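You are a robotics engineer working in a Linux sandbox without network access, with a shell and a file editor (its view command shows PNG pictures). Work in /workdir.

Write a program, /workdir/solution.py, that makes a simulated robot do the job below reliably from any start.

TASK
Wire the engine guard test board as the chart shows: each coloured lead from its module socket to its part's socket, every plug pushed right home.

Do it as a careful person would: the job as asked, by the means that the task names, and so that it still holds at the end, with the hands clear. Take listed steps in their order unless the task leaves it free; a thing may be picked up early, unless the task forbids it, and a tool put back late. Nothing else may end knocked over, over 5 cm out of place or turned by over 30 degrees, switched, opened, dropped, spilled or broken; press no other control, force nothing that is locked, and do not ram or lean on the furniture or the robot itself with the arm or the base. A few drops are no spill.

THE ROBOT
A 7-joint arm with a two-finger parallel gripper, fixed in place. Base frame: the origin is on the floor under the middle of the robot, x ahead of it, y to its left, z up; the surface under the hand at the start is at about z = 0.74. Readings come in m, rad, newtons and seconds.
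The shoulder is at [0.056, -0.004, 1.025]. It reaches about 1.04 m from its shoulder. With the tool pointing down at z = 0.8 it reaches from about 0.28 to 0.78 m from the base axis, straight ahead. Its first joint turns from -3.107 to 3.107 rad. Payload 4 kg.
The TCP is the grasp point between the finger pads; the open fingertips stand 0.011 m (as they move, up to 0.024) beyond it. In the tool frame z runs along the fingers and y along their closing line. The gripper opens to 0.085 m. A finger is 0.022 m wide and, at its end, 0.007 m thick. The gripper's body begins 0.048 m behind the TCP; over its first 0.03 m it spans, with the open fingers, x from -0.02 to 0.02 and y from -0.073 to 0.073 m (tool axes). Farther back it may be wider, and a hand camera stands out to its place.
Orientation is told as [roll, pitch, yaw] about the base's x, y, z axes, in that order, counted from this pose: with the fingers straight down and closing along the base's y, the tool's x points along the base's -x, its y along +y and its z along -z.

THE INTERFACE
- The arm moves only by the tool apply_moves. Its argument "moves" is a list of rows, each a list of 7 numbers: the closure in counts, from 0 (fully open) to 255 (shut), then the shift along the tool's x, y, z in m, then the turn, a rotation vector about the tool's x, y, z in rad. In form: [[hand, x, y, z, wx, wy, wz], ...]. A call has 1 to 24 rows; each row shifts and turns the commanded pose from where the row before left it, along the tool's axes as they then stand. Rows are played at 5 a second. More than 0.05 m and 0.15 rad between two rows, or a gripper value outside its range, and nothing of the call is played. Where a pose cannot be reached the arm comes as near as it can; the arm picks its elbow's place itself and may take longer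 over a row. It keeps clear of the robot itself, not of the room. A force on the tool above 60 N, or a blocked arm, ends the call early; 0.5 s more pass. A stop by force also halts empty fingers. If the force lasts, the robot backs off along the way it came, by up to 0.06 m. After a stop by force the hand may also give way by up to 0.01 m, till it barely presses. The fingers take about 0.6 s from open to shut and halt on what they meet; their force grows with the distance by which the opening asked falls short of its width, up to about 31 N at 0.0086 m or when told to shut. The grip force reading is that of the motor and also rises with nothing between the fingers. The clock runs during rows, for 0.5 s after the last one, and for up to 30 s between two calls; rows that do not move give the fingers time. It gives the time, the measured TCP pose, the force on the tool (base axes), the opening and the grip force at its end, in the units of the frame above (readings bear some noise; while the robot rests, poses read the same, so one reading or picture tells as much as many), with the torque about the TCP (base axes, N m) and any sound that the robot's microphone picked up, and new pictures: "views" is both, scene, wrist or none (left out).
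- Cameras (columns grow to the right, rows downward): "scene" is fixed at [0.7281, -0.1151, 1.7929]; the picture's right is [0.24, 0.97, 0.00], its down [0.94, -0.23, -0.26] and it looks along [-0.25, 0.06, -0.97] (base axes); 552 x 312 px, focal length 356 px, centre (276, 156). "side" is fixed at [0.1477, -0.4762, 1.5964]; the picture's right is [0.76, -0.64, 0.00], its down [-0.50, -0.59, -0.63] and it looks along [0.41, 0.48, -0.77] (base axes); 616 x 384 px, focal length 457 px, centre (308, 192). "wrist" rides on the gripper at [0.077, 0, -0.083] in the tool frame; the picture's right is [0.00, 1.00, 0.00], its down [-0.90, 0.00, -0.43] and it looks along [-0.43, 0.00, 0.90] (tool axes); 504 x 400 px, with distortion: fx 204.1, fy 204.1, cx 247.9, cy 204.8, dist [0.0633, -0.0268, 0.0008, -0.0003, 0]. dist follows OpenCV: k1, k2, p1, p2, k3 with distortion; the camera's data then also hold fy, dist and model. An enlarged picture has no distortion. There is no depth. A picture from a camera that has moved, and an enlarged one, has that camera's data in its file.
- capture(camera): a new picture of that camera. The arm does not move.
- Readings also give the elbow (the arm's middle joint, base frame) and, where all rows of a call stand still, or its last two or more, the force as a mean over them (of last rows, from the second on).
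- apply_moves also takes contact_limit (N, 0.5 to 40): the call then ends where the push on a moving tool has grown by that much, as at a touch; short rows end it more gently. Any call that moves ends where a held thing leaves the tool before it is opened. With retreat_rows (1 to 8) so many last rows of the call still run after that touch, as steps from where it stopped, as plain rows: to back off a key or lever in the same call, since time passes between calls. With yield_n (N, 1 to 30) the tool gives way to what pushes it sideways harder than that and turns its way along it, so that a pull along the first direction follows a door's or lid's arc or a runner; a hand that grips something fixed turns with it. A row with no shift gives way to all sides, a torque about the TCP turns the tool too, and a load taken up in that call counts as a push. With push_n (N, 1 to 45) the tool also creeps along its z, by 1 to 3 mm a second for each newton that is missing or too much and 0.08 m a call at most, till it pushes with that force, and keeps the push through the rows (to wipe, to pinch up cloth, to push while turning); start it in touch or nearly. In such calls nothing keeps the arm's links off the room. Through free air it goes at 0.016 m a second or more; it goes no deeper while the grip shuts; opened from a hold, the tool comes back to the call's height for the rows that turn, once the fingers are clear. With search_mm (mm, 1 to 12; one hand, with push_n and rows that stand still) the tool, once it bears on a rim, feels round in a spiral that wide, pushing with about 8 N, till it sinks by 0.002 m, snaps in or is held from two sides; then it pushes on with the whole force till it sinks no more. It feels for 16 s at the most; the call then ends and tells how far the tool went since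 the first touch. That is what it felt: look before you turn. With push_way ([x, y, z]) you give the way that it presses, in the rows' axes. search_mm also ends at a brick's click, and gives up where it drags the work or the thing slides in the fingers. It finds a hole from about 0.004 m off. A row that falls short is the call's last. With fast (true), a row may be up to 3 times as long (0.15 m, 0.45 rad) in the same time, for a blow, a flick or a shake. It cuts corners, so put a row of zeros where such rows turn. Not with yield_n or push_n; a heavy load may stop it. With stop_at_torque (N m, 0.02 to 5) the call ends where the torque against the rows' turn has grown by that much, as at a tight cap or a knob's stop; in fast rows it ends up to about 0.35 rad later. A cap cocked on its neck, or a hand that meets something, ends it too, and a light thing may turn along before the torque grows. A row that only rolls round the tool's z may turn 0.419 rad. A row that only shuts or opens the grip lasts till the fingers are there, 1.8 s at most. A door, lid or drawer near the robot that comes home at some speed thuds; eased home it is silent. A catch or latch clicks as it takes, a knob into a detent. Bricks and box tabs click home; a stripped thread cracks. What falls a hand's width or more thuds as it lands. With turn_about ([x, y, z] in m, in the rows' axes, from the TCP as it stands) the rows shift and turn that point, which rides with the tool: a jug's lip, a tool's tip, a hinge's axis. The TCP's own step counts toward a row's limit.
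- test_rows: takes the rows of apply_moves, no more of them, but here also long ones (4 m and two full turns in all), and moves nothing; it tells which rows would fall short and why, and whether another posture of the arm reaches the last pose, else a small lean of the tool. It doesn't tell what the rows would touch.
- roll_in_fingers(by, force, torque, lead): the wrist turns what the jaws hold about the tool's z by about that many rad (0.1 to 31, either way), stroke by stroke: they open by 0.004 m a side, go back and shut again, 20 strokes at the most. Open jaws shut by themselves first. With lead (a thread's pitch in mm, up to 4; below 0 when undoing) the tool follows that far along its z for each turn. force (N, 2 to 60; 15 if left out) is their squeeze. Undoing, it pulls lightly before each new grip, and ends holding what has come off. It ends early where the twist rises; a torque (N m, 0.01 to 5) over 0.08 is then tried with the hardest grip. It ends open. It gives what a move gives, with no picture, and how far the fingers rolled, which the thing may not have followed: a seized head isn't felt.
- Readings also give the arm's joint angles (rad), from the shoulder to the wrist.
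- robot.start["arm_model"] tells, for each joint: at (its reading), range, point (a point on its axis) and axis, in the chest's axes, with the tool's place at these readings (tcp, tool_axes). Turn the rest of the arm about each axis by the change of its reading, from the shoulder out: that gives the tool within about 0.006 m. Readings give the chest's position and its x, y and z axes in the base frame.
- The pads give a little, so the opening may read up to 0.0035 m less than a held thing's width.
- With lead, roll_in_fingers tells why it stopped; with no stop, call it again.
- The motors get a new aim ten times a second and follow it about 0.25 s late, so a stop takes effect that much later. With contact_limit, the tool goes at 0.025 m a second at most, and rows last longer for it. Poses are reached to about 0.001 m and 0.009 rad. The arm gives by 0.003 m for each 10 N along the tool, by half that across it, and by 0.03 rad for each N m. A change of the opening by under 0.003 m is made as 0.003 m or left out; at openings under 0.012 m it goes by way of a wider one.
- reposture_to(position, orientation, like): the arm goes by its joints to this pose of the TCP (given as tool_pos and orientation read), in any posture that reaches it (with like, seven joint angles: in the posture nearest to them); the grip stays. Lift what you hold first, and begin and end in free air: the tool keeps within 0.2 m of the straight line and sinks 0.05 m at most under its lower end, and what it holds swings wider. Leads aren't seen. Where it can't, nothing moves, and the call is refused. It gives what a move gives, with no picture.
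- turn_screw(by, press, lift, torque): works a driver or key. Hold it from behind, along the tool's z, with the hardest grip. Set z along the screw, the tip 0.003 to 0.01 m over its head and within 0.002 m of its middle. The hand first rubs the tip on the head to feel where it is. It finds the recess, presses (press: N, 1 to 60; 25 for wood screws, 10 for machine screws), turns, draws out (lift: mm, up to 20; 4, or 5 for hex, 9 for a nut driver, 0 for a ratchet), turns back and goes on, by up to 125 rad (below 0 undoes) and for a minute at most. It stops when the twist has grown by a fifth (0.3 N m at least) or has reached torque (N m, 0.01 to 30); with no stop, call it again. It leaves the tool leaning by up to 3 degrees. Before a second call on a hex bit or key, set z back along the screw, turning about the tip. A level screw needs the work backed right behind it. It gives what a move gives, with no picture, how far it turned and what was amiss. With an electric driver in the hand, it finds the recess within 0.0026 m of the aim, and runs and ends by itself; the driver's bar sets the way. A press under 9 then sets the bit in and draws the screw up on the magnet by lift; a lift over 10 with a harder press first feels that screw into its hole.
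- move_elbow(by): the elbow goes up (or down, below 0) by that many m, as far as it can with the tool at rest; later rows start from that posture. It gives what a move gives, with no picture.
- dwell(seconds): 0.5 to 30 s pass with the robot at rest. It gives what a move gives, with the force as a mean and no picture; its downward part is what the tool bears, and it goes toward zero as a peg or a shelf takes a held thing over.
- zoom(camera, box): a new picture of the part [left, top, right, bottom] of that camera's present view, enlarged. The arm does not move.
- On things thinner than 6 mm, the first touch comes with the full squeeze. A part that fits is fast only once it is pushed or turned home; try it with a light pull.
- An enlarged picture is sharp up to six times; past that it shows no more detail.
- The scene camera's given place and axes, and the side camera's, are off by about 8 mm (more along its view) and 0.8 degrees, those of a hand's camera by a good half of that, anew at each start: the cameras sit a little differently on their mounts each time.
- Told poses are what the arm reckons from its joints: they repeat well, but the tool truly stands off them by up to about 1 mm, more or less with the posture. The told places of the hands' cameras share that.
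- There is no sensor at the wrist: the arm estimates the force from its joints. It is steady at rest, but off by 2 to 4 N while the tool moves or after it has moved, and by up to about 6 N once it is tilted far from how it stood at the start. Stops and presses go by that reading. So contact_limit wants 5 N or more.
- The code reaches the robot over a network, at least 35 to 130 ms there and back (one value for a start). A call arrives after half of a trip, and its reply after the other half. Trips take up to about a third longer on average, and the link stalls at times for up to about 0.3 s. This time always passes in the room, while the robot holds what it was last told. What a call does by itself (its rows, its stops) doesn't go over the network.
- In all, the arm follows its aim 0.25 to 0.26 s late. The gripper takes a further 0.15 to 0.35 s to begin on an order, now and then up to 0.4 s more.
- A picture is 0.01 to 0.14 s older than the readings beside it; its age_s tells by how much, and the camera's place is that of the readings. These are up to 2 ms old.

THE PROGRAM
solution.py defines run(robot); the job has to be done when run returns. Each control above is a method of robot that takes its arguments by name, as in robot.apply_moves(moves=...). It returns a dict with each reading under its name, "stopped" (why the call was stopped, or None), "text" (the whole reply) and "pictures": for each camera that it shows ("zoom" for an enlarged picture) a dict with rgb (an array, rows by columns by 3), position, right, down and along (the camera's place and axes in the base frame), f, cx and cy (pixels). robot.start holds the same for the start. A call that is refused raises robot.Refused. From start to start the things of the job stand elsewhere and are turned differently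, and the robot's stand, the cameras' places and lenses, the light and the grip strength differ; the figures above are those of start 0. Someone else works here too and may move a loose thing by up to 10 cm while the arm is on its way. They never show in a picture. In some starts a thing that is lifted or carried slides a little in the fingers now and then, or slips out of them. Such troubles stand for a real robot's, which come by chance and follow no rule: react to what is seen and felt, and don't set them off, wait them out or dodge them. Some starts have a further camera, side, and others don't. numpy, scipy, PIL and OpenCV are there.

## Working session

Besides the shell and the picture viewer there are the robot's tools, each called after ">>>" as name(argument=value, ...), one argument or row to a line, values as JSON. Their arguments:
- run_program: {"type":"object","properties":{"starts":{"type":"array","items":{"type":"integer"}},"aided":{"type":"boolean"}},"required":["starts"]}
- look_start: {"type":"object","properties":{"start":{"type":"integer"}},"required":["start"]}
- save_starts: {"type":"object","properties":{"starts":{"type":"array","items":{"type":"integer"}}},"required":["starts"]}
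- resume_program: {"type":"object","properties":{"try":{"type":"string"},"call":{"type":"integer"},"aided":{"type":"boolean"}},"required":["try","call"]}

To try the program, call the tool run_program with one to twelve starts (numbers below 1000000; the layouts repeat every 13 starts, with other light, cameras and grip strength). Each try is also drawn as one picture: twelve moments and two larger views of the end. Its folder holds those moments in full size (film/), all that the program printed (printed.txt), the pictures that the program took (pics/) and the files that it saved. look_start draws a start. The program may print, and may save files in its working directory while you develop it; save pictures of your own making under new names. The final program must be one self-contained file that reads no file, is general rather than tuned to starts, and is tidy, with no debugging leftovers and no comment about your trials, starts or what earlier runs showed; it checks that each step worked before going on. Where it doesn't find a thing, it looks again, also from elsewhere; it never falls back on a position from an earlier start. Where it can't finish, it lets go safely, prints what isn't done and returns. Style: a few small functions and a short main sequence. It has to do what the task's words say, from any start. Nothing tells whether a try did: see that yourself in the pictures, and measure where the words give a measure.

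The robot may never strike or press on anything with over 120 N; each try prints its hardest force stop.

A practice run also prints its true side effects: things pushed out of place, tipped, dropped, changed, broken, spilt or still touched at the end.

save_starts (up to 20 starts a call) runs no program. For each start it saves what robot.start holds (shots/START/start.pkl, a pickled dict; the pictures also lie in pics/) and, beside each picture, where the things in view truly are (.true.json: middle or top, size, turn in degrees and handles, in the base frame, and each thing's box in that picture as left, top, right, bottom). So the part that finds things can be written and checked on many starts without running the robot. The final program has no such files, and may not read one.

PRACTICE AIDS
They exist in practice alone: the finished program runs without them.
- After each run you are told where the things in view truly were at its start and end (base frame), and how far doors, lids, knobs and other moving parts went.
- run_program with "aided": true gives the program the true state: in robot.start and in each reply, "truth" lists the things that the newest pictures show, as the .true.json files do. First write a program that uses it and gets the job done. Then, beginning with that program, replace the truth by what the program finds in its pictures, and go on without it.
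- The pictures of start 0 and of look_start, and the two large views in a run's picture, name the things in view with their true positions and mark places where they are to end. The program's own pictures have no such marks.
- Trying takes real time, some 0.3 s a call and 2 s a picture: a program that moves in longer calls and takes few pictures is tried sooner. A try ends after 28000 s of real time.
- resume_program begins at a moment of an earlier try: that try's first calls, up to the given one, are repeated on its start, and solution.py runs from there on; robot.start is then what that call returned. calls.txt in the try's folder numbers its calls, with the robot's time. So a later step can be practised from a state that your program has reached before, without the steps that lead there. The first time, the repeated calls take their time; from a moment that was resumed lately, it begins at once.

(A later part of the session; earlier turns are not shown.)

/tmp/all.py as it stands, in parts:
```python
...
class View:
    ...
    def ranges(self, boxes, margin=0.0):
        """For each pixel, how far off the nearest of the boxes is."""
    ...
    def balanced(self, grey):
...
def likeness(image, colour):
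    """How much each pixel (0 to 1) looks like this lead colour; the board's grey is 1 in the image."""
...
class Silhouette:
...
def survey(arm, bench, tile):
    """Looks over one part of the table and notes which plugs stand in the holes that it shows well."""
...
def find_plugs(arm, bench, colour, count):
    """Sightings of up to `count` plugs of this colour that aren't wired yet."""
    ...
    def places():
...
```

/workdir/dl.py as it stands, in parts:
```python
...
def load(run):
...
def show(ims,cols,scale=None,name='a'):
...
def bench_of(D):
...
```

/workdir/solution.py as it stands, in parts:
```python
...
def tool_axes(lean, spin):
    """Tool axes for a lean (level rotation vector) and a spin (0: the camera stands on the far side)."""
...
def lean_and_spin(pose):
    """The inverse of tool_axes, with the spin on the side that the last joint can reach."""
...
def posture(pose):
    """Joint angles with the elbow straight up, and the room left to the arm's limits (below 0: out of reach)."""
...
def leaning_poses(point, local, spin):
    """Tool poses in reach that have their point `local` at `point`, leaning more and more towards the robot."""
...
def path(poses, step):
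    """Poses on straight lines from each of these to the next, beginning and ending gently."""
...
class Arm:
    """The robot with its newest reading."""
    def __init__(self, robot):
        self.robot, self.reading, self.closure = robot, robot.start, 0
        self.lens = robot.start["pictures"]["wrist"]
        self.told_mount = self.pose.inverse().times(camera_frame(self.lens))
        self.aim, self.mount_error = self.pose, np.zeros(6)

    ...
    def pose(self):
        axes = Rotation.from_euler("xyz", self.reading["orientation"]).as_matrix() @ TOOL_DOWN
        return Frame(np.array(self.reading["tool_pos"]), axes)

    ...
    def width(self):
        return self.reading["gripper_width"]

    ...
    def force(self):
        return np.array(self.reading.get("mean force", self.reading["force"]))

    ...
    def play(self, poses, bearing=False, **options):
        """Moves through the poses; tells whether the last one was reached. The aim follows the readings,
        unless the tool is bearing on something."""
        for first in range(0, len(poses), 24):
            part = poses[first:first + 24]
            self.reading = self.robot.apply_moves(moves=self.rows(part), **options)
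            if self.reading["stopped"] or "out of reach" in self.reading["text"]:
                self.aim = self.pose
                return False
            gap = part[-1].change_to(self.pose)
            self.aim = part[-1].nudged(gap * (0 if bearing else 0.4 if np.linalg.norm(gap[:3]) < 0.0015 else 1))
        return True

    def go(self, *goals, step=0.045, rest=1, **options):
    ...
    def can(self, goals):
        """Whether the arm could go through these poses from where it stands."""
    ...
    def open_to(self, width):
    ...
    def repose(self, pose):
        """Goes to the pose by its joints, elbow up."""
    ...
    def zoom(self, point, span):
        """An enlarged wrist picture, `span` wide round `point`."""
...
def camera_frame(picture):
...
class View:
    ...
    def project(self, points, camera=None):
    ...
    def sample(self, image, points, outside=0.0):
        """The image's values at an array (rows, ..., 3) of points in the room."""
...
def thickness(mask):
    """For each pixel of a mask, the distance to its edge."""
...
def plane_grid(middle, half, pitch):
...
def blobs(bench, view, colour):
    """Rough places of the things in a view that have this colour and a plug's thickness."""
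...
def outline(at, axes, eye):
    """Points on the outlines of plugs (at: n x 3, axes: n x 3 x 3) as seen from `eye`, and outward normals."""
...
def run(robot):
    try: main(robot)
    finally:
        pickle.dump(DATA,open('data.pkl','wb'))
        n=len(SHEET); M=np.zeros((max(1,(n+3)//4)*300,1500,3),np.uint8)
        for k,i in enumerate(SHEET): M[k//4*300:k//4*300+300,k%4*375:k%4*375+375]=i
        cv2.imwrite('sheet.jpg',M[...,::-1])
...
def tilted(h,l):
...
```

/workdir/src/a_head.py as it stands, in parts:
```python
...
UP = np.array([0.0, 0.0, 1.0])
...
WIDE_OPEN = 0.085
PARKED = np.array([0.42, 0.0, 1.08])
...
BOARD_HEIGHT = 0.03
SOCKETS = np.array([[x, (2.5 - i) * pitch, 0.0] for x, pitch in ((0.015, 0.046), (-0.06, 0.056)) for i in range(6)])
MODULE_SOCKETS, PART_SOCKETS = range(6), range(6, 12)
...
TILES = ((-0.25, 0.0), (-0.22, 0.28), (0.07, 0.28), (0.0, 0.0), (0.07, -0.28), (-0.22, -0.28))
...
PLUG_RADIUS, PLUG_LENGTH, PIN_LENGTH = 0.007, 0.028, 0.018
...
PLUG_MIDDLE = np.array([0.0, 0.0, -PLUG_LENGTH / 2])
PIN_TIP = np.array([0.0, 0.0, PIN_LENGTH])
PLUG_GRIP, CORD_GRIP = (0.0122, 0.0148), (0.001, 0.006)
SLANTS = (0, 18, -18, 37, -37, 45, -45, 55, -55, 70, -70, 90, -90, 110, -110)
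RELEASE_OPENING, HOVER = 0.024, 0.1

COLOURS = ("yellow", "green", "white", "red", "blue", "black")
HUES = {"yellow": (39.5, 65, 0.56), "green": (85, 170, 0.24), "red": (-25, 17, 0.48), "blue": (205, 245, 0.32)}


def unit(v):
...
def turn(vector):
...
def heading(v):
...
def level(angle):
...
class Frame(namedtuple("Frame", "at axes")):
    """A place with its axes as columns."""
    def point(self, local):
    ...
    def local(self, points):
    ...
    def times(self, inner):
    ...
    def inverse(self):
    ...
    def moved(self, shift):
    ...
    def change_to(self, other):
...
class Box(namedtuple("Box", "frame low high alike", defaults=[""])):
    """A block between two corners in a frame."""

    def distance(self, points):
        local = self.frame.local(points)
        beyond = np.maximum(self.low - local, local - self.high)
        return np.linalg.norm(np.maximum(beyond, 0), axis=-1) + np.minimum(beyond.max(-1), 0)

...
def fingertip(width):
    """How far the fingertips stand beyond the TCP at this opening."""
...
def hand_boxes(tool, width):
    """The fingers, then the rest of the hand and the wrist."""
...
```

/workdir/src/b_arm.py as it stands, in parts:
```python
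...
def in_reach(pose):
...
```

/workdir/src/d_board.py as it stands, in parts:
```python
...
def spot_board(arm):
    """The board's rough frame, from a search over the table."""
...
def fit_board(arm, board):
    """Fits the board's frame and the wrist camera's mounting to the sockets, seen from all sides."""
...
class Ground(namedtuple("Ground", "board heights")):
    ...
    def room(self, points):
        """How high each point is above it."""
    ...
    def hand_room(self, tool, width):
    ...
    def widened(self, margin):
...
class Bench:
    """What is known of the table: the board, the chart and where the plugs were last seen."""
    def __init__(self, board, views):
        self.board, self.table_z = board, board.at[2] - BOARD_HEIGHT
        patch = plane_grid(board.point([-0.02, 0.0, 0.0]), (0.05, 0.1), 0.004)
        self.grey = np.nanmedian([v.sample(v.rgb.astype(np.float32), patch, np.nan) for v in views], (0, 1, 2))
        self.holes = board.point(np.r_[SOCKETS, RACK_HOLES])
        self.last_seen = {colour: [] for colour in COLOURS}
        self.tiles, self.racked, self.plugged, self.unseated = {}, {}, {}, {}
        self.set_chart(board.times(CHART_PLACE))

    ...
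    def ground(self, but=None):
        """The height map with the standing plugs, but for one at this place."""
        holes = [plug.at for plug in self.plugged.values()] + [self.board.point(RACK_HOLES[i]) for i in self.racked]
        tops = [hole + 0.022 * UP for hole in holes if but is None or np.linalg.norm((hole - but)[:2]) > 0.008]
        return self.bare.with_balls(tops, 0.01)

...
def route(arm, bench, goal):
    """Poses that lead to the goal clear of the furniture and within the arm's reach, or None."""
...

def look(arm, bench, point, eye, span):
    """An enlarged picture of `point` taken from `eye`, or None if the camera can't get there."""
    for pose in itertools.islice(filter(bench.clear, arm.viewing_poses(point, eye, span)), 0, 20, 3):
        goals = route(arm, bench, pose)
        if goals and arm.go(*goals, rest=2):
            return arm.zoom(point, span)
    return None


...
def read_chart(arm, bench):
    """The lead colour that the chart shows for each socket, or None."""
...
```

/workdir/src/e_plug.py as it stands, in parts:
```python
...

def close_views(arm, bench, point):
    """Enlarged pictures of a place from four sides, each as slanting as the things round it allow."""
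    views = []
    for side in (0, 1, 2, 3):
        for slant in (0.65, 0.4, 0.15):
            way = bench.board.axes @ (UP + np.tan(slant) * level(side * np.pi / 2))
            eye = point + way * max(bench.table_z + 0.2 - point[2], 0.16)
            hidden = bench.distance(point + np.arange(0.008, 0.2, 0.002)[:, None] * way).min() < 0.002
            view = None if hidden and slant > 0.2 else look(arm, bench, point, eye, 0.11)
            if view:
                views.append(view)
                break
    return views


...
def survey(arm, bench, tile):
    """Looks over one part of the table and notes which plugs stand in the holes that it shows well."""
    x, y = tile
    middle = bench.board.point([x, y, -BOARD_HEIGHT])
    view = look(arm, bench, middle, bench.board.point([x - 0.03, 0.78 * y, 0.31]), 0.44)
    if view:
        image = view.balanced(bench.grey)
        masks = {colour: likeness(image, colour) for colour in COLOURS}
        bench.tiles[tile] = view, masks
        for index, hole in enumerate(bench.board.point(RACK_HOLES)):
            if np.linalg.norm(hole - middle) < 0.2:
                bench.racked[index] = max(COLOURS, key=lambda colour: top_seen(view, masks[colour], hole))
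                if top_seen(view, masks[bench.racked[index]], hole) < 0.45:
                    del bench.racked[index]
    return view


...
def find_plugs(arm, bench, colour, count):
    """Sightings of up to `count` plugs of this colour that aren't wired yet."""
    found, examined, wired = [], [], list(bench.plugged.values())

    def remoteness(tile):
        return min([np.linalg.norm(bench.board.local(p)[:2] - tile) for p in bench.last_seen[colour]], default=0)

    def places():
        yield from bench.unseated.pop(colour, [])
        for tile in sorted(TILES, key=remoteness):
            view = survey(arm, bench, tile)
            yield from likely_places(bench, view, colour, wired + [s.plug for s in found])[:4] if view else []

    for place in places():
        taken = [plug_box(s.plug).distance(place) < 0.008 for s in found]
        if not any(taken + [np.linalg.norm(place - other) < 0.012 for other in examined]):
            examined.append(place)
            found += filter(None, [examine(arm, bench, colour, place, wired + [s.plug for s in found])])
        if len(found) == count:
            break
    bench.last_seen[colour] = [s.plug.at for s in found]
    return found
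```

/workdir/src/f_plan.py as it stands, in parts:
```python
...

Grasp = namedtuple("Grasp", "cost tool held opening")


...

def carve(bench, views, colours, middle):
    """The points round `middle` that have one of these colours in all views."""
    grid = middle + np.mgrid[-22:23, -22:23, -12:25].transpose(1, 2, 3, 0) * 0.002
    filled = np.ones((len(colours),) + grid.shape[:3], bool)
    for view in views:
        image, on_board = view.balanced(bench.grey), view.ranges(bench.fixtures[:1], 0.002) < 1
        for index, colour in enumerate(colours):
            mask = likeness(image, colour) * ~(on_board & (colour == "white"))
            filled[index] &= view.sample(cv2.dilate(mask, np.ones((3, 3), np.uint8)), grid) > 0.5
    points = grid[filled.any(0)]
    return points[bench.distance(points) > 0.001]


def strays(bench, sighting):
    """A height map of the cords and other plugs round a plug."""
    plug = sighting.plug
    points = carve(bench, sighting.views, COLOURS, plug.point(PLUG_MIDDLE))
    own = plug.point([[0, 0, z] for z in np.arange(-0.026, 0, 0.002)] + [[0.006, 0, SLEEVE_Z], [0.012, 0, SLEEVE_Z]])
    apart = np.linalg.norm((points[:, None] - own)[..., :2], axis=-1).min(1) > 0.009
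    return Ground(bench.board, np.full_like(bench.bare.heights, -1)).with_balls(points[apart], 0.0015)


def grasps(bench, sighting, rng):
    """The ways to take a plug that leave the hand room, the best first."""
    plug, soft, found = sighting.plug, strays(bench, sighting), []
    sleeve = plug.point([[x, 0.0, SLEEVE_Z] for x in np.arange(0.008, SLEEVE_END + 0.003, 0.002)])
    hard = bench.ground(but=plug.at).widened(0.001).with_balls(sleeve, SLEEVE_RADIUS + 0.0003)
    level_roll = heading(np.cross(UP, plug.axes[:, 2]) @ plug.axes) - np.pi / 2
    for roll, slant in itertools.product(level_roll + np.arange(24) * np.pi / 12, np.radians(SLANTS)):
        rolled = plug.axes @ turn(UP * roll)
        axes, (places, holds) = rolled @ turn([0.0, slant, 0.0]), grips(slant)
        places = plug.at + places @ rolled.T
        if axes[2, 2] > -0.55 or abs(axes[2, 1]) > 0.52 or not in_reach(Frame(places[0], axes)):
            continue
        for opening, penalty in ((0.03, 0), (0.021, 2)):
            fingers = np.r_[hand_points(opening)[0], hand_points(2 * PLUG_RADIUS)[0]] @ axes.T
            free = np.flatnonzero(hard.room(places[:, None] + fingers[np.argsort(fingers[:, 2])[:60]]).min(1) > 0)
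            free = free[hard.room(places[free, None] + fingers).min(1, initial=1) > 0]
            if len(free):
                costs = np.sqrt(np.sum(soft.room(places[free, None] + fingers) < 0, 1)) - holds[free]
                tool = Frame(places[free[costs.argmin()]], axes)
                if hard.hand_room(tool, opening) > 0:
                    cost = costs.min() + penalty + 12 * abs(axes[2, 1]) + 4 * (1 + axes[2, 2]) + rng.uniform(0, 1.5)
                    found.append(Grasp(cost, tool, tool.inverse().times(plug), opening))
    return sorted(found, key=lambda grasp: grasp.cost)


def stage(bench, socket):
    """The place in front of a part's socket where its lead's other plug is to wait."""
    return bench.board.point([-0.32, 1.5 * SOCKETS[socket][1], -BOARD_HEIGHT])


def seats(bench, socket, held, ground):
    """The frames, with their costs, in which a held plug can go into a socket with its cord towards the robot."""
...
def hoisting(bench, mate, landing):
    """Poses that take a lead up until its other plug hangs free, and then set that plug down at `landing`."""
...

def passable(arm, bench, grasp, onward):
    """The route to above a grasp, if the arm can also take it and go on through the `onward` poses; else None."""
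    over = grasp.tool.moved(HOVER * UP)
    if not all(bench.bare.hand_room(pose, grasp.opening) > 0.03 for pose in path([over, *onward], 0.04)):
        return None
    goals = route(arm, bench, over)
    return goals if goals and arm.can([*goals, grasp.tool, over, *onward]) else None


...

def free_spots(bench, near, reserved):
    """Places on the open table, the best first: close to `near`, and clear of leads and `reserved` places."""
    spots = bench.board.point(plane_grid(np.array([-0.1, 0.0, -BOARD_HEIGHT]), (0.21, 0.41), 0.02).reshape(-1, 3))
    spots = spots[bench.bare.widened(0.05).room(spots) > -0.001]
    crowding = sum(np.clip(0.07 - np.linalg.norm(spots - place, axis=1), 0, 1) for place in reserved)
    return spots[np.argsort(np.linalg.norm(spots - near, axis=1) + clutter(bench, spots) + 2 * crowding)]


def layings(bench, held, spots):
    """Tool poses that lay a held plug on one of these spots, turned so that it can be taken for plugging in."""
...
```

```bash
cd /workdir; export OMP_NUM_THREADS=1 OPENBLAS_NUM_THREADS=1; python - <<'E'
s=open('src/f_plan.py').read()
s=s.replace('''Grasp = namedtuple("Grasp", "cost tool held opening")
''','''Grasp = namedtuple("Grasp", "cost tool held opening thickness")
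Plan = namedtuple("Plan", "cost grasp onward tether seat")
''')
s=s.replace("tool.inverse().times(plug), opening))","tool.inverse().times(plug), opening, PLUG_GRIP))")
s=s.replace('''def stage(bench''','''def cord_places(bench, colour, rng):
    """A few places where a stretch of this colour's cord seems to lie free on the open table."""
    grid = plane_grid(bench.board.point([-0.08, 0.0, 0.002 - BOARD_HEIGHT]), (0.3, 0.46), 0.001)
    own, others = np.zeros((2,) + grid.shape[:2], np.float32)
    for view, masks in bench.tiles.values():
        own = np.maximum(own, view.sample(masks[colour], grid))
        others = np.max([others] + [view.sample(masks[c], grid) for c in COLOURS if c != colour], 0)
    open_table = bench.bare.widened(0.008).room(grid) > 0
    radius = thickness(own * open_table)
    cord = cv2.dilate((radius > 1.3).astype(np.float32), np.ones((3, 3)))
    score = np.minimum(cv2.blur(cord, (35, 35)), 0.1) - cv2.blur(others * open_table + (radius > 3), (35, 35))
    score += 0.02 * rng.random(score.shape) - np.clip(np.linalg.norm(grid[..., :2], axis=-1) - 0.7, 0, 1) / 2
    score[(radius < 1.3) | (bench.bare.widened(0.022).room(grid) < 0)] = -9
    for _ in range(4):
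        i, j = np.unravel_index(score.argmax(), score.shape)
        if score[i, j] > -9:
            yield grid[i, j]
        cv2.circle(score, (int(j), int(i)), 25, -9, -1)


def cord_grasps(bench, views, colour, place):
    """The ways to pinch the cord that the views show at this place."""
    points, ground = carve(bench, views, [colour], place), bench.ground().widened(0.002)
    if len(points) < 20:
        return
    nearest = points[np.linalg.norm((points - place) * [1, 1, 0.3], axis=1).argmin()]
    stretch = points[np.linalg.norm(points - nearest, axis=1) < 0.016]
    middle = stretch.mean(0)
    along = np.linalg.svd(stretch - middle, full_matrices=False)[2][0]
    if np.ptp(stretch @ along) < 0.02:
        return
    virtual_plug = Frame(np.array([PLUG_LENGTH / 2, 0.0, 0.016]), turn([0.0, np.pi / 2, 0.0]))
    for lean, way in itertools.product((0.0, 0.3, -0.3, 0.6, -0.6), heading(along) + np.array([0, np.pi])):
        axes = tilted(way, lean)
        corner = np.r_[middle[:2], max(middle[2] - 0.008, bench.table_z - 0.0015)]
        tool = Frame(corner - axes @ [-0.011 * np.sign(lean), 0.0, fingertip(0.0)], axes)
        if in_reach(tool) and ground.hand_room(tool, 0.021) > -0.002:
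            yield Grasp(abs(lean), tool, virtual_plug, 0.021, CORD_GRIP)


def stage(bench''')
s=s.replace('''def passable(''','''def plug_plans(bench, socket, seen, rng):
    """What could be done next with a lead's plugs, the best first: to plug one in, or else to lay one better."""
    standing, plans, ground = [s for s in seen if s.standing], [], bench.ground()
    for sighting in standing or seen:
        mate = next((s for s in seen if s is not sighting), sighting).plug.at
        if socket in MODULE_SOCKETS:
            lift, tether = [], bench.holes[bench.partner(socket)]
        elif len(standing) == 2:
            lift, tether = [], mate
        else:
            lift, tether = hoisting(bench, mate, stage(bench, socket)), stage(bench, socket)
        for rank, grasp in enumerate(grasps(bench, sighting, rng)[:40]):
            if rank < 5:
                plans.append(Plan(grasp.cost + 30, grasp, lift, tether, None))
            for cost, seat in itertools.islice(seats(bench, socket, grasp.held, ground), 2 * (len(standing) < 2)):
                over = seat.moved(0.12 * UP).times(grasp.held.inverse())
                plans.append(Plan(grasp.cost + cost, grasp, lift + [over], tether, seat))
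    return sorted(plans, key=lambda plan: plan.cost)


def cord_plans(arm, bench, socket, rng):
    """Plans to lift a lead by its cord and lay it on the open table."""
    colour, landing = bench.wiring[socket], stage(bench, socket)
    for tile in TILES:
        survey(arm, bench, tile)
    for place in cord_places(bench, colour, rng):
        for grasp in cord_grasps(bench, close_views(arm, bench, place), colour, place):
            yield Plan(grasp.cost, grasp, hoisting(bench, place, landing), landing, None)


def passable(''')
s=s.replace('''def passable(arm, bench, grasp, onward):
    """The route to above a grasp, if the arm can also take it and go on through the `onward` poses; else None."""
''','''def passable(arm, bench, grasp, onward):
    """The route to above a grasp, if the arm can also take it and go on through the `onward` poses; else None."""
''')
s=s.replace('''def free_spots(bench, near, reserved):
    """Places on the open table, the best first: close to `near`, and clear of leads and `reserved` places."""
''','''def free_spots(bench, near, tether):
    """Places on the open table within a cord's length of `tether`, the best first: close to `near`, clear of leads."""
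''')
s=s.replace('''    spots = spots[bench.bare.widened(0.05).room(spots) > -0.001]
''','''    spots = spots[(bench.bare.widened(0.05).room(spots) > -0.001) & (np.linalg.norm(spots - tether, axis=1) < 0.25)]
    reserved = [tether] + [stage(bench, i) + 0.04 * bench.board.axes[:, 0] for i in bench.plugged
                           if bench.partner(i) not in bench.plugged]
''')
open('src/f_plan.py','w').write(s)
s=open('src/d_board.py').read()
s=s.replace('''        self.tiles, self.racked''','''        self.wiring = None
        self.tiles, self.racked''')
s=s.replace('''    def distance(self, points):
        """How far points are from the nearest fixed''','''    def partner(self, socket):
        """The socket at the other end of this one's lead."""
        return next(i for i, colour in enumerate(self.wiring) if i != socket and colour == self.wiring[socket])

    def distance(self, points):
        """How far points are from the nearest fixed''')
open('src/d_board.py','w').write(s)
E
cat > src/g_act.py <<'E'
# ---------------------------------------------------------------- handling

def holds(arm, grasp):
    return grasp.thickness[0] < arm.width < grasp.thickness[1]


def take(arm, grasp, goals):
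    """Goes to a grasp, closes on it and lifts; tells whether the fingers hold a thing of the right thickness."""
    arm.go(*goals)
    arm.open_to(grasp.opening)
    arm.go(grasp.tool.moved(0.02 * UP), step=0.02, rest=2)
    free = arm.force
    arm.go(grasp.tool, step=0.005, rest=2, bearing=True)
    if (arm.force - free)[2] < 12:
        arm.open_to(0.0)
    if not holds(arm, grasp):
        arm.open_to(grasp.opening)
    arm.go(grasp.tool.moved(0.03 * UP), step=0.006, rest=0, bearing=True)
    arm.go(grasp.tool.moved(HOVER * UP), step=0.02)
    return holds(arm, grasp)


def carry(arm, plan):
    """Takes what is held through a plan's poses; gives up where the lead catches on something or slips away."""
    for pose in plan.onward:
        rising = pose.at[2] > arm.aim.at[2] + 0.15 or len(plan.onward) == 1
        if not arm.go(pose, step=0.03, **({"contact_limit": 12} if rising else {})) or not holds(arm, plan.grasp):
            return False
    return True


def let_go(arm, opening):
    arm.open_to(opening)
    arm.go(arm.aim.moved(0.07 * UP), step=0.02)


def lay_down(arm, bench, held, tether):
    """Lays what is held on a free part of the table, or failing that sets it down where it is."""
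    for tool in itertools.islice(layings(bench, held, free_spots(bench, arm.aim.at, tether)), 15):
        over = tool.moved(HOVER * UP)
        way = path([arm.aim, over], 0.04)
        if all(bench.bare.hand_room(pose, 0.021) > 0.02 for pose in way) and arm.can([over, tool]):
            arm.go(over, step=0.025)
            break
    else:
        tool = arm.aim.moved((0.025 - bench.ground().hand_room(arm.aim, 0.03)) * UP)
    arm.go(tool, step=0.015, rest=2, bearing=True)
    let_go(arm, 0.03)


def held_now(arm, bench, colour, held):
    """The plug's frame in the tool's, as the wrist camera shows it."""
    return held


def start_pin(arm, seat, held):
    """Puts the held plug's pin into its socket as far as it goes lightly, feeling round for the hole if need be."""
    sideways = unit(np.cross(UP, seat.times(held.inverse()).axes[:, 1]))
    for x, y in FEELING:
        home = seat.moved(x * sideways + y * np.cross(UP, sideways)).times(held.inverse())
        arm.go(home.moved(0.025 * UP), step=0.015, rest=2)
        free = arm.force
        for out in (0.014, 0.011, 0.008, 0.005, 0.002):
            arm.go(home.moved(out * UP), step=0.004, rest=2, bearing=True)
            if (arm.force - free)[2] > 11:
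                break
        out = arm.pose.at[2] - home.at[2]
        if out < 0.0115:
            arm.go(home.moved(out * UP), step=0.004, bearing=True)
            return True
        arm.go(home.moved(0.025 * UP), step=0.01, rest=0, bearing=True)
    return False


def press_home(arm, bench, socket):
    """Presses on the plug in a socket with the shut fingers; tells whether it is then at its home height."""
    top, tips = bench.holes[socket] + PLUG_LENGTH * UP, fingertip(0.0) * UP
    home = next(itertools.chain(leaning_poses(top, tips, lean_and_spin(arm.aim)[1]), leaning_poses(top, tips, 0.0)))
    arm.go(home.moved(0.07 * UP))
    arm.open_to(0.0)
    arm.go(home.moved(0.02 * UP), step=0.02, rest=2)
    free = arm.force
    for depth in (0.005, 0.012, 0.016, 0.02, 0.023, 0.026):
        arm.go(home.moved(-depth * UP), step=0.004, rest=3, bearing=True)
        out = arm.pose.at[2] - home.at[2]
        if out < 0.0022 or (arm.force - free)[2] > 49 or arm.reading["stopped"]:
            break
    arm.go(home.moved(HOVER * UP), step=0.02)
    return -0.0025 < out < 0.0022


def park(arm, bench):
    """Brings the open hand back over the table's near side, and the arm into its plain posture."""
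    arm.open_to(WIDE_OPEN)
    pose = Frame(PARKED, tool_axes((0, 0), 0))
    goals = bench and route(arm, bench, pose)
    if goals:
        arm.go(*goals)
    else:
        shift = PARKED - arm.aim.at
        arm.play([arm.aim.moved(shift * [t ** 2, t ** 2, 2 * t - t ** 2]) for t in np.linspace(0.05, 1, 20)])
    arm.repose(pose)


def first_passable(arm, bench, plans):
    """The first plan that the arm can carry out with the route to its grasp, or (None, None)."""
    for plan in plans:
        goals = passable(arm, bench, plan.grasp, plan.onward)
        if goals:
            return plan, goals
    return None, None


def work_on(arm, bench, socket, rng):
    """One step towards a plug that is home in this socket."""
    colour = bench.wiring[socket]
    seen = find_plugs(arm, bench, colour, 1 if socket in MODULE_SOCKETS else 2)
    plan, goals = first_passable(arm, bench, plug_plans(bench, socket, seen, rng))
    if not plan and socket in MODULE_SOCKETS:
        bench.unseated[colour] = [bench.plugged.pop(bench.partner(socket)).point(PLUG_MIDDLE)]
        return
    if not plan:
        plan, goals = first_passable(arm, bench, cord_plans(arm, bench, socket, rng))
    if not plan or not take(arm, plan.grasp, goals):
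        return
    held = plan.grasp.held
    if carry(arm, plan) and plan.seat:
        held = held_now(arm, bench, colour, held)
        if start_pin(arm, plan.seat, held):
            let_go(arm, RELEASE_OPENING)
            if press_home(arm, bench, socket):
                bench.plugged[socket] = plan.seat
            else:
                bench.unseated[colour] = [plan.seat.point(PLUG_MIDDLE)]
            bench.last_seen[colour] = [plan.tether]
            return
        arm.go(arm.aim.moved(HOVER * UP), step=0.02)
    if arm.width > CORD_GRIP[0]:
        lay_down(arm, bench, held, plan.tether)
    bench.last_seen[colour] = [arm.aim.at, plan.tether]


def wire_all(arm, bench):
    """Wires the parts' row, the leads nearest the robot first, and then the module's row."""
    rng, failures = np.random.default_rng(0), np.zeros(len(SOCKETS), int)
    for tile in TILES:
        view = survey(arm, bench, tile)
        for colour in COLOURS if view else ():
            bench.last_seen[colour] += blobs(bench, view, colour)[:2]
    nearness = {c: np.median([bench.board.local(p)[0] for p in seen] or [1.0]) for c, seen in bench.last_seen.items()}
    for _ in range(MOST_STEPS):
        waiting = [i for i in range(len(SOCKETS))
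                   if i not in bench.plugged and (i in PART_SOCKETS or bench.partner(i) in bench.plugged)]
        if not waiting:
            return
        socket = min(waiting, key=lambda i: (failures[i] // 4 + 1.5 * (i in MODULE_SOCKETS), nearness[bench.wiring[i]]))
        failures[socket] += 1
        work_on(arm, bench, socket, rng)
        park(arm, bench)


def find_bench(arm):
    """The bench with its board measured and its chart read, or None."""
    board = spot_board(arm)
    board, views = fit_board(arm, board) if board else (None, None)
    bench = board and Bench(board, views)
    if bench:
        bench.wiring = read_chart(arm, bench)
    return bench if bench and bench.wiring else None


def run(robot):
    arm = Arm(robot)
    park(arm, None)
    bench = find_bench(arm) or find_bench(arm)
    if bench is None:
        print("Not done: the board or its chart could not be made out, so nothing is wired.")
        return park(arm, None)
    wire_all(arm, bench)
    for socket, colour in enumerate(bench.wiring):
        if socket not in bench.plugged:
            print(f"Not done: the {colour} lead isn't home in its {'part' if socket in PART_SOCKETS else 'module'} socket.")
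E
cat >> src/a_head.py <<'E'
E
python - <<'E'
s=open('/workdir/src/a_head.py').read()
s=s.replace("RELEASE_OPENING, HOVER = 0.024, 0.1\n","""RELEASE_OPENING, HOVER = 0.024, 0.1
FEELING = 0.001 * np.array([(0, 0), (2.5, 0), (-2.5, 0), (0, 2.5), (0, -2.5), (5, 0), (-5, 0),
                            (2.5, 2.5), (-2.5, -2.5), (2.5, -2.5), (-2.5, 2.5)])
MOST_STEPS = 45
""")
open('/workdir/src/a_head.py','w').write(s)
E
cat > dev/trace.py <<'E'


# ---- tracing
import pickle,time,traceback
LOG=open('log.txt','w'); SHEET=[]; DATA=[]; G={}
def say(*a): print(f"[{G['arm'].reading['clock']:.0f}]" if 'arm' in G else '',*a,file=LOG,flush=True)
def plain(o):
    if isinstance(o,View): return pack(o)
    if isinstance(o,Frame): return tuple(o)
    if isinstance(o,dict): return {k:plain(v) for k,v in o.items()}
    if isinstance(o,(list,tuple)): return [plain(v) for v in o]
    return o
def pack(v):
    d=plain(vars(v)); d['rgb']=cv2.imencode('.jpg',v.rgb[...,::-1],[cv2.IMWRITE_JPEG_QUALITY,97,cv2.IMWRITE_JPEG_SAMPLING_FACTOR,cv2.IMWRITE_JPEG_SAMPLING_FACTOR_444])[1]; return d
def loc(p): return ','.join(str(int(round(x*1000))) for x in G['bench'].board.local(p))
def add(im,tag):
    im=cv2.resize(im,(375,300),interpolation=cv2.INTER_AREA); cv2.putText(im,f"{G['arm'].reading['clock']:.0f} {tag}",(3,14),0,.5,(0,255,255),1); SHEET.append(im)
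    cv2.imwrite(f'm{len(SHEET):03d}.jpg',im[...,::-1])
def outside(tag,point=None,span=.95):
    arm=G['arm']; c=arm.robot.start['pictures']['scene']; point=G['bench'].board.point([-.1,0,0]) if point is None else point
    x,y,z=camera_frame(c).local(point); u,v=c['cx']+c['f']*x/z,c['cy']+c['f']*y/z; h=c['f']*span/z/2
    H,W=c['rgb'].shape[:2]
    add(arm.robot.zoom(camera='scene',box=[int(max(0,u-h)),int(max(0,v-h*.8)),int(min(W,u+h)),int(min(H,v+h*.8))])['pictures']['zoom']['rgb'],tag)
class Spy:
    def __init__(s,r): s.r,s.start,s.Refused,s.n=r,r.start,r.Refused,0
    def __getattr__(s,k):
        def call(**kw):
            s.n+=1
            try: out=getattr(s.r,k)(**kw)
            except s.r.Refused as e: say('  REFUSED',k,e); raise
            if out.get('truth'): G['truth']=out['truth']
            if k=='apply_moves':
                notes=[l for l in out['text'].split('\n') if 'heard' in l or 'reach' in l or 'short' in l]
                if out['stopped'] or notes: say('   !',out['stopped'] or '',[n[:150] for n in notes],'F',out['force'],'w',out['gripper_width'])
                G.setdefault('trail',[]).append((round(out['tool_pos'][2]*1000,1),round(out.get('mean force',out['force'])[2])))
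            return out
        return call
def wrap(name,after=None,before=None):
    f=globals()[name]
    def g(*a,**k):
        if before: before(*a)
        G['trail']=[]
        r=f(*a,**k)
        if after: after(r,*a)
        return r
    globals()[name]=g
def ang(x): return int(round(np.degrees(x)))
def desc(p): return f"{loc(p.at)} tilt{ang(np.arccos(-p.axes[2,2]))} pin{ang(heading(p.axes[:,2]))} slv{ang(heading(p.axes[:,0]))}/{ang(np.arcsin(p.axes[2,0]))}"
def a_bench(b,arm):
    if b: G['bench']=b; say('bench',np.round(b.board.at,4),np.round(arm.mount_error,4),b.wiring); DATA.append(('bench',plain([b.board,b.chart,b.grey,b.wiring,arm.mount_error])))
wrap('find_bench',a_bench)
wrap('work_on',lambda r,arm,b,s,rng:say('  ->','HOME' if s in b.plugged else 'not yet'),lambda arm,b,s,rng:say(f'== socket {s} {b.wiring[s]} call {arm.robot.n}'))
wrap('park',lambda r,arm,b:b and outside('parked'))
_cv=close_views
def close_views(*a):
    G['views']=_cv(*a); return G['views']
def a_ex(s,arm,b,c,place,known):
    say('  examine',c,loc(place),len(G['views']),s and (desc(s.plug)+' standing'*bool(s.standing))); DATA.append(('examine',arm.reading['clock'],c,place,plain(G['views']),plain(known),s and plain(s.plug)))
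wrap('examine',a_ex)
def a_fp(r,arm,b,plans):
    p=r[0]; G['plan']=p
    if not p: return say('  no plan',len(plans) if isinstance(plans,list) else '')
    g=p.grasp; l,sp=lean_and_spin(g.tool)
    say(f"  plan {'insert' if p.seat else 'lay'} rank{[i for i,x in enumerate(plans) if x is p] if isinstance(plans,list) else 'cord'} cost{p.cost:.0f} at {loc(g.tool.at)} lean{ang(np.linalg.norm(l))} spin{ang(sp)} slant{ang(np.arctan2(g.held.axes[0,2],g.held.axes[2,2]))} open{g.opening}",p.seat and f'sleeve{ang(heading(p.seat.axes[:,0]))}' or '')
wrap('first_passable',a_fp)
def a_take(r,arm,g,goals):
    say('  take',r,arm.width,G['trail'][-6:])
    if not r: add(arm.zoom(g.tool.at,.15).rgb,'missed')
wrap('take',a_take)
wrap('carry',lambda r,arm,p:say('  carry',r,arm.width,loc(arm.pose.at)))
_hn=held_now
def held_now(arm,bench,colour,held):
    v=arm.zoom(arm.pose.times(held).point([0,0,-.005]),.075); new=_hn(arm,bench,colour,held)
    if arm.robot.start.get('truth'): arm.robot.capture(camera='wrist')
    T=[t for t in G.get('truth',[]) if colour in t['name'] and 'plug' in t['name'] and np.linalg.norm(t['centre']-arm.pose.at)<.06]
    im=v.rgb.copy()
    for h,col in((held,(255,0,255)),(new,(0,255,0)))[:2 if new else 1]:
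        P=arm.pose.times(h)
        for q in v.project(np.r_[outline(P.at[None],P.axes[None],v.camera.at)[0][0],P.point([PIN_TIP])]): cv2.circle(im,(int(q[0]),int(q[1])),2,col,-1)
    add(im,'held'); DATA.append(('held',arm.reading['clock'],colour,plain(held),plain(v),T))
    say('  held',new and np.round(held.change_to(new)*([1000]*3+[57.3]*3),1).tolist(),[(np.round((t['centre']-arm.pose.times(new or held).point([.005,0,-.005]))@arm.pose.axes*1000,1).tolist(),t['tilt']) for t in T])
    return new
def a_sp(r,arm,seat,held):
    z=seat.times(held.inverse()).at[2]*1000
    say('  start_pin',r,' '.join(f'{a-z:.0f}/{f}' for a,f in G['trail'] if a-z<26))
    if not r or len(G['trail'])>9: add(arm.zoom(seat.at,.08).rgb,f'pin {r}')
wrap('start_pin',a_sp)
def a_ph(r,arm,b,s):
    z=(b.holes[s][2]+PLUG_LENGTH+fingertip(0))*1000
    say('  press',r,' '.join(f'{a-z:.1f}/{f}' for a,f in G['trail'] if a-z<22))
    if not r: add(arm.zoom(b.holes[s],.1).rgb,'press failed')
wrap('press_home',a_ph)
wrap('lay_down',lambda r,arm,*a:say('  laid at',loc(arm.pose.at)))
_run=run; _init=Arm.__init__
def init(self,robot): _init(self,robot); G['arm']=self
Arm.__init__=init
def run(robot):
    try: _run(Spy(robot))
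    except Exception: say(traceback.format_exc()); print(traceback.format_exc()[-600:])
    finally:
        say('end'); pickle.dump(DATA,open('data.pkl','wb'))
        if 'bench' in G: print('plugged',len(G['bench'].plugged),'clock',G['arm'].reading['clock'])
E
cat > mk.sh <<'E'
#!/bin/bash
cd /workdir; cat src/*.py dev/trace.py "$@" > solution.py; python -m pyflakes solution.py 2>/dev/null | head; python -c "import ast;ast.parse(open('solution.py').read())"
E
chmod +x mk.sh; echo "MOST_STEPS=5" > /tmp/few.py; ./mk.sh /tmp/few.py
cat > t_cord.py <<'E'
from dl import *
import dl,time
ims=[]
for r,c in (('011_start1','black'),('011_start3','black'),('011_start3','blue'),('011_start9','white'),('011_start6','yellow'),('011_start5','red')):
    D=load(r); B=bench_of(D)
    for t,v in zip(((.07,.28),(-.22,.28),(-.22,0),(0,0),(-.22,-.28),(.07,-.28)),D['survey']):
        dl.look=lambda *a: v
        survey(None,B,t)
    t0=time.time(); P=list(cord_places(B,c,np.random.default_rng(0))); print(r,B.racked,[np.round(B.board.local(p)*1000)[:2].tolist() for p in P],time.time()-t0)
    v=D['survey'][0 if c in('black','blue') else 5]; im=v.rgb.copy()
    for k,p in enumerate(P): q=v.project(p).astype(int); cv2.circle(im,(int(q[0]),int(q[1])),8,(255,0,255),1); cv2.putText(im,str(k),(int(q[0])+8,int(q[1])),0,.5,(255,0,255),1)
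    ims.append(im)
    sp=free_spots(B,B.board.point([0,.23,.1]),B.board.point([0,.23,0])); print([np.round(B.board.local(p)*1000)[:2].tolist() for p in sp[:3]])
show(ims,3)
E
python t_cord.py
```

```text
011_start1 {4: 'blue', 7: 'yellow', 8: 'red', 9: 'red', 10: 'white', 11: 'white'} [] 0.5446717739105225
[[-10.0, 310.0], [10.0, 310.0], [-30.0, 310.0]]
011_start3 {7: 'yellow', 9: 'red', 10: 'white'} [] 0.5697104930877686
[[10.0, 310.0], [30.0, 310.0], [50.0, 310.0]]
011_start3 {7: 'yellow', 9: 'red', 10: 'white'} [[141.0, 195.0], [114.0, 195.0]] 0.5779457092285156
[[10.0, 310.0], [30.0, 310.0], [50.0, 310.0]]
011_start9 {3: 'black', 8: 'red', 9: 'red'} [[-223.0, -99.0], [130.0, -306.0], [148.0, -325.0], [166.0, -302.0]] 0.5745906829833984
[[30.0, 310.0], [10.0, 310.0], [50.0, 310.0]]
011_start6 {2: 'black', 3: 'black', 4: 'blue', 5: 'blue', 8: 'red', 9: 'red'} [[-94.0, -270.0], [-70.0, -302.0], [-48.0, -279.0], [-58.0, -324.0]] 0.5611565113067627
[[-30.0, 310.0], [-50.0, 310.0], [-70.0, 310.0]]
011_start5 {2: 'black', 3: 'black', 8: 'red', 9: 'red', 10: 'white'} [[-27.0, -331.0], [-21.0, -356.0], [19.0, -273.0], [22.0, -302.0]] 0.5899956226348877
[[10.0, 310.0], [-10.0, 310.0], [-30.0, 310.0]]
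```

View /workdir/my/a.png

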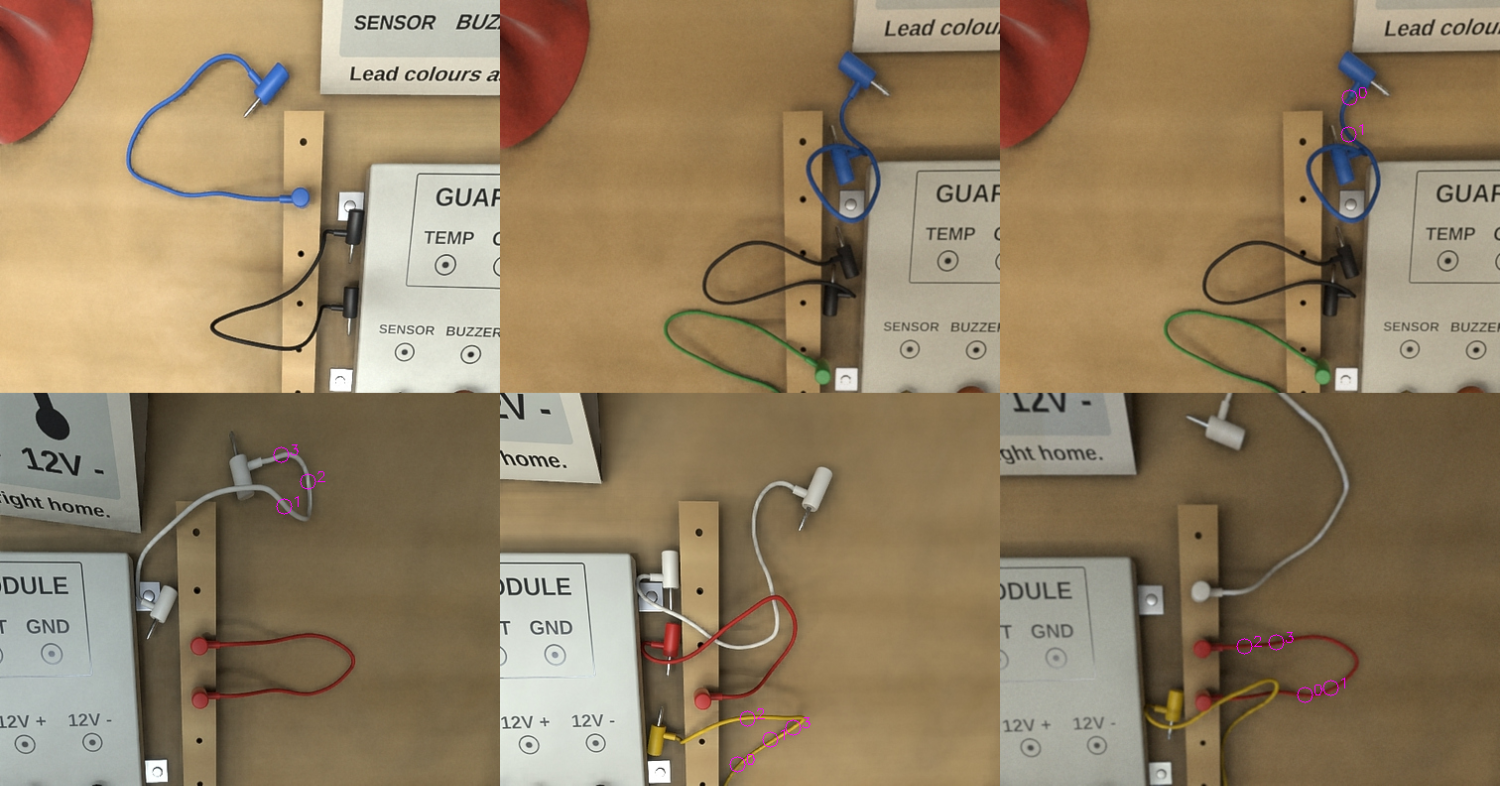

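```bash
cd /workdir; export OMP_NUM_THREADS=1 OPENBLAS_NUM_THREADS=1; python - <<'E'
s=open('src/f_plan.py').read()
a=s.index("def carve("); b=s.index("def strays(")
s=s[:a]+'''def carve(bench, views, middle, half):
    """For each lead colour, the points round `middle` where the views that can tell all show it."""
    ticks = np.arange(-half, half, 0.002)
    grid = np.stack(np.meshgrid(ticks, ticks, np.arange(0.002, 0.04 + half, 0.002)), -1).reshape(-1, 3)
    grid += [middle[0], middle[1], bench.table_z]
    votes = np.zeros((len(grid), len(COLOURS)), np.int8)
    for view in views:
        image, free = view.balanced(bench.grey), view.ranges(bench.fixtures + hand_boxes(view.tool, view.width + 0.003)[:7])
        verdict = np.dstack([np.where(cv2.dilate(likeness(image, colour), np.ones((3, 3))) < 0.5, -9,
                                      view.ranges([b for b in bench.fixtures if colour in b.alike], 0.002) > free)
                             for colour in COLOURS])
        column, row = (np.clip(view.project(grid), -1, free.shape[::-1]).round().astype(int) + 1).T
        seen = np.pad(free, 1)[row, column] > np.linalg.norm(grid - view.camera.at, axis=1) - 0.003
        votes[seen] += np.pad(verdict, ((1, 1), (1, 1), (0, 0))).astype(np.int8)[row[seen], column[seen]]
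    clouds = [grid[filled] for filled in votes.T >= min(3, len(views))]
    return {colour: points[bench.distance(points) > 0.001] for colour, points in zip(COLOURS, clouds)}


'''+s[b:]
s=s.replace("points = carve(bench, sighting.views, COLOURS, plug.point(PLUG_MIDDLE))","points = np.concatenate(list(carve(bench, sighting.views, plug.point(PLUG_MIDDLE), 0.044).values()))")
a=s.index("def cord_places("); b=s.index("def stage(")
s=s[:a]+'''def cord_stretches(points, rng):
    """The middles and directions of thin, straight stretches among the points."""
    for point in rng.permutation(points)[:150]:
        stretch = points[np.linalg.norm(points - point, axis=1) < 0.016]
        middle = stretch.mean(0)
        spread, ways = np.linalg.eigh((stretch - middle).T @ (stretch - middle) / len(stretch))
        if len(stretch) > 20 and spread[2] > 0.0075 ** 2 and spread[1] < 0.0026 ** 2:
            yield middle, ways[:, 2]


def cord_grasps(bench, clouds, colour, rng):
    """The ways to pinch this colour's cord and no other, the best first."""
    ground, tip, found = bench.ground().widened(0.002), fingertip(0.0), []
    others = np.concatenate([points for c, points in clouds.items() if c != colour])
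    virtual_plug = Frame(np.array([PLUG_LENGTH / 2, 0.0, 0.016]), turn([0.0, np.pi / 2, 0.0]))
    for middle, along in cord_stretches(clouds[colour], rng):
        leans = [lean * way for lean in (0.0, 0.3, 0.6) for way in (level(heading(middle)), np.sign(along @ middle) * along)]
        for lean, sign in itertools.product(leans[1:], (1, -1)):
            z = unit(lean * [1, 1, 0] - UP)
            y = sign * unit(np.cross(z, along))
            tool = Frame(middle - (tip - 0.012) * z, np.c_[np.cross(y, z), y, z])
            if abs(z @ along) > 0.75 or not in_reach(tool):
                continue
            tool = tool.moved(max(0.0, -0.0015 - ground.hand_room(tool, 0.024)) * UP)
            cord = tool.local(middle + np.linspace(-0.012, 0.012, 25)[:, None] * along)
            hold = np.clip((tip - cord[:, 2]) / 0.006, 0, 1) @ (abs(cord[:, :2]) < [0.011, 0.005]).all(1)
            span = Box(tool, (-0.014, -0.028, tip - 0.045), (0.014, 0.028, tip + 0.004))
            own = clouds[colour][np.linalg.norm(np.cross(clouds[colour] - middle, along), axis=1) > 0.006]
            crowding = 4 * np.sqrt(np.sum(span.distance(others) < 0)) + np.sqrt(np.sum(span.distance(own) < 0))
            if hold > 3:
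                found.append(Grasp(crowding - min(hold, 12) + 5 * np.linalg.norm(lean) + rng.uniform(0, 2),
                                   tool, virtual_plug, 0.024, CORD_GRIP))
    return sorted(found, key=lambda grasp: grasp.cost)


'''+s[b:]
a=s.index("def cord_plans("); b=s.index("def passable(")
s=s[:a]+'''def cord_plans(arm, bench, socket, rng):
    """Plans to lift a lead by its cord, near where its plugs were seen, and to lay it on the open table."""
    colour, landing = bench.wiring[socket], stage(bench, socket)
    for place in sorted(bench.last_seen[colour], key=np.linalg.norm)[:3]:
        middle = np.r_[place[:2] + 0.04 * unit((place - bench.board.at)[:2]), bench.table_z + 0.04]
        views = close_views(arm, bench, middle, 0.26, 0.28)
        for grasp in cord_grasps(bench, carve(bench, views, middle, 0.1), colour, rng)[:8] if len(views) > 1 else ():
            yield Plan(grasp.cost, grasp, hoisting(bench, grasp.tool.at, landing), landing, None)


'''+s[b:]
open('src/f_plan.py','w').write(s)
s=open('src/e_plug.py').read()
s=s.replace("def close_views(arm, bench, point):","def close_views(arm, bench, point, span=0.11, height=0.2):")
s=s.replace("max(bench.table_z + 0.2 - point[2], 0.16)","max(bench.table_z + height - point[2], 0.16)").replace("look(arm, bench, point, eye, 0.11)","look(arm, bench, point, eye, span)")
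s=s.replace("hole) < 0.45:","hole) < 0.6:")
s=s.replace("bench.last_seen[colour] = [s.plug.at for s in found]","bench.last_seen[colour] = [s.plug.at for s in found] or examined")
open('src/e_plug.py','w').write(s)
s=open('dev/trace.py').read()
s=s.replace("wrap('examine',a_ex)","""wrap('examine',a_ex)
def a_cg(r,b,clouds,c,rng):
    say('  cord grasps',len(r),{k:len(v) for k,v in clouds.items() if len(v)}); DATA.append(('cord',G['arm'].reading['clock'],c,plain(G['views']),clouds))
    if r:
        v=G['views'][0]; im=v.rgb.copy()
        for q in v.project(clouds[c]): cv2.circle(im,(int(q[0]),int(q[1])),0,(255,0,255),-1)
        for q in v.project(r[0].tool.point([[0,y,.024] for y in(-.012,.012)])): cv2.circle(im,(int(q[0]),int(q[1])),4,(0,255,0),-1)
        add(im,'cord')
wrap('cord_grasps',a_cg)""")
open('dev/trace.py','w').write(s)
E
cat > t_cord.py <<'E'
from dl import *
import dl,time
for r,i in (('011_start1',8),('011_start3',6),('011_start9',1),('011_start6',5)):
    D=load(r); B=bench_of(D); n,p,vs=D['close'][i]; t0=time.time()
    cl=carve(B,vs,p,.1); t1=time.time(); Gs=cord_grasps(B,cl,n.split()[0],np.random.default_rng(0))
    print(n,{k:len(v) for k,v in cl.items()},len(Gs),[(round(g.cost),np.round(B.board.local(g.tool.at)*1000).tolist()) for g in Gs[:2]],t1-t0,time.time()-t1)
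E
python t_cord.py; ./mk.sh /tmp/few.py
```

```text
black test plug {'yellow': 0, 'green': 0, 'white': 5, 'red': 0, 'blue': 0, 'black': 722} 16 [(-9, [-39.0, 218.0, 19.0]), (-9, [-39.0, 218.0, 19.0])] 1.1899478435516357 0.024461030960083008
blue test plug {'yellow': 0, 'green': 0, 'white': 239, 'red': 0, 'blue': 1484, 'black': 78} 0 [] 1.265195608139038 0.013607025146484375
white {'yellow': 0, 'green': 0, 'white': 876, 'red': 0, 'blue': 0, 'black': 1} 40 [(-10, [158.0, -311.0, -3.0]), (-10, [123.0, -246.0, 27.0])] 1.2119803428649902 0.0560760498046875
yellow test plug {'yellow': 758, 'green': 0, 'white': 0, 'red': 4, 'blue': 0, 'black': 0} 47 [(-12, [-58.0, -222.0, 17.0]), (-12, [-55.0, -225.0, 17.0])] 1.1940116882324219 0.036286354064941406
```

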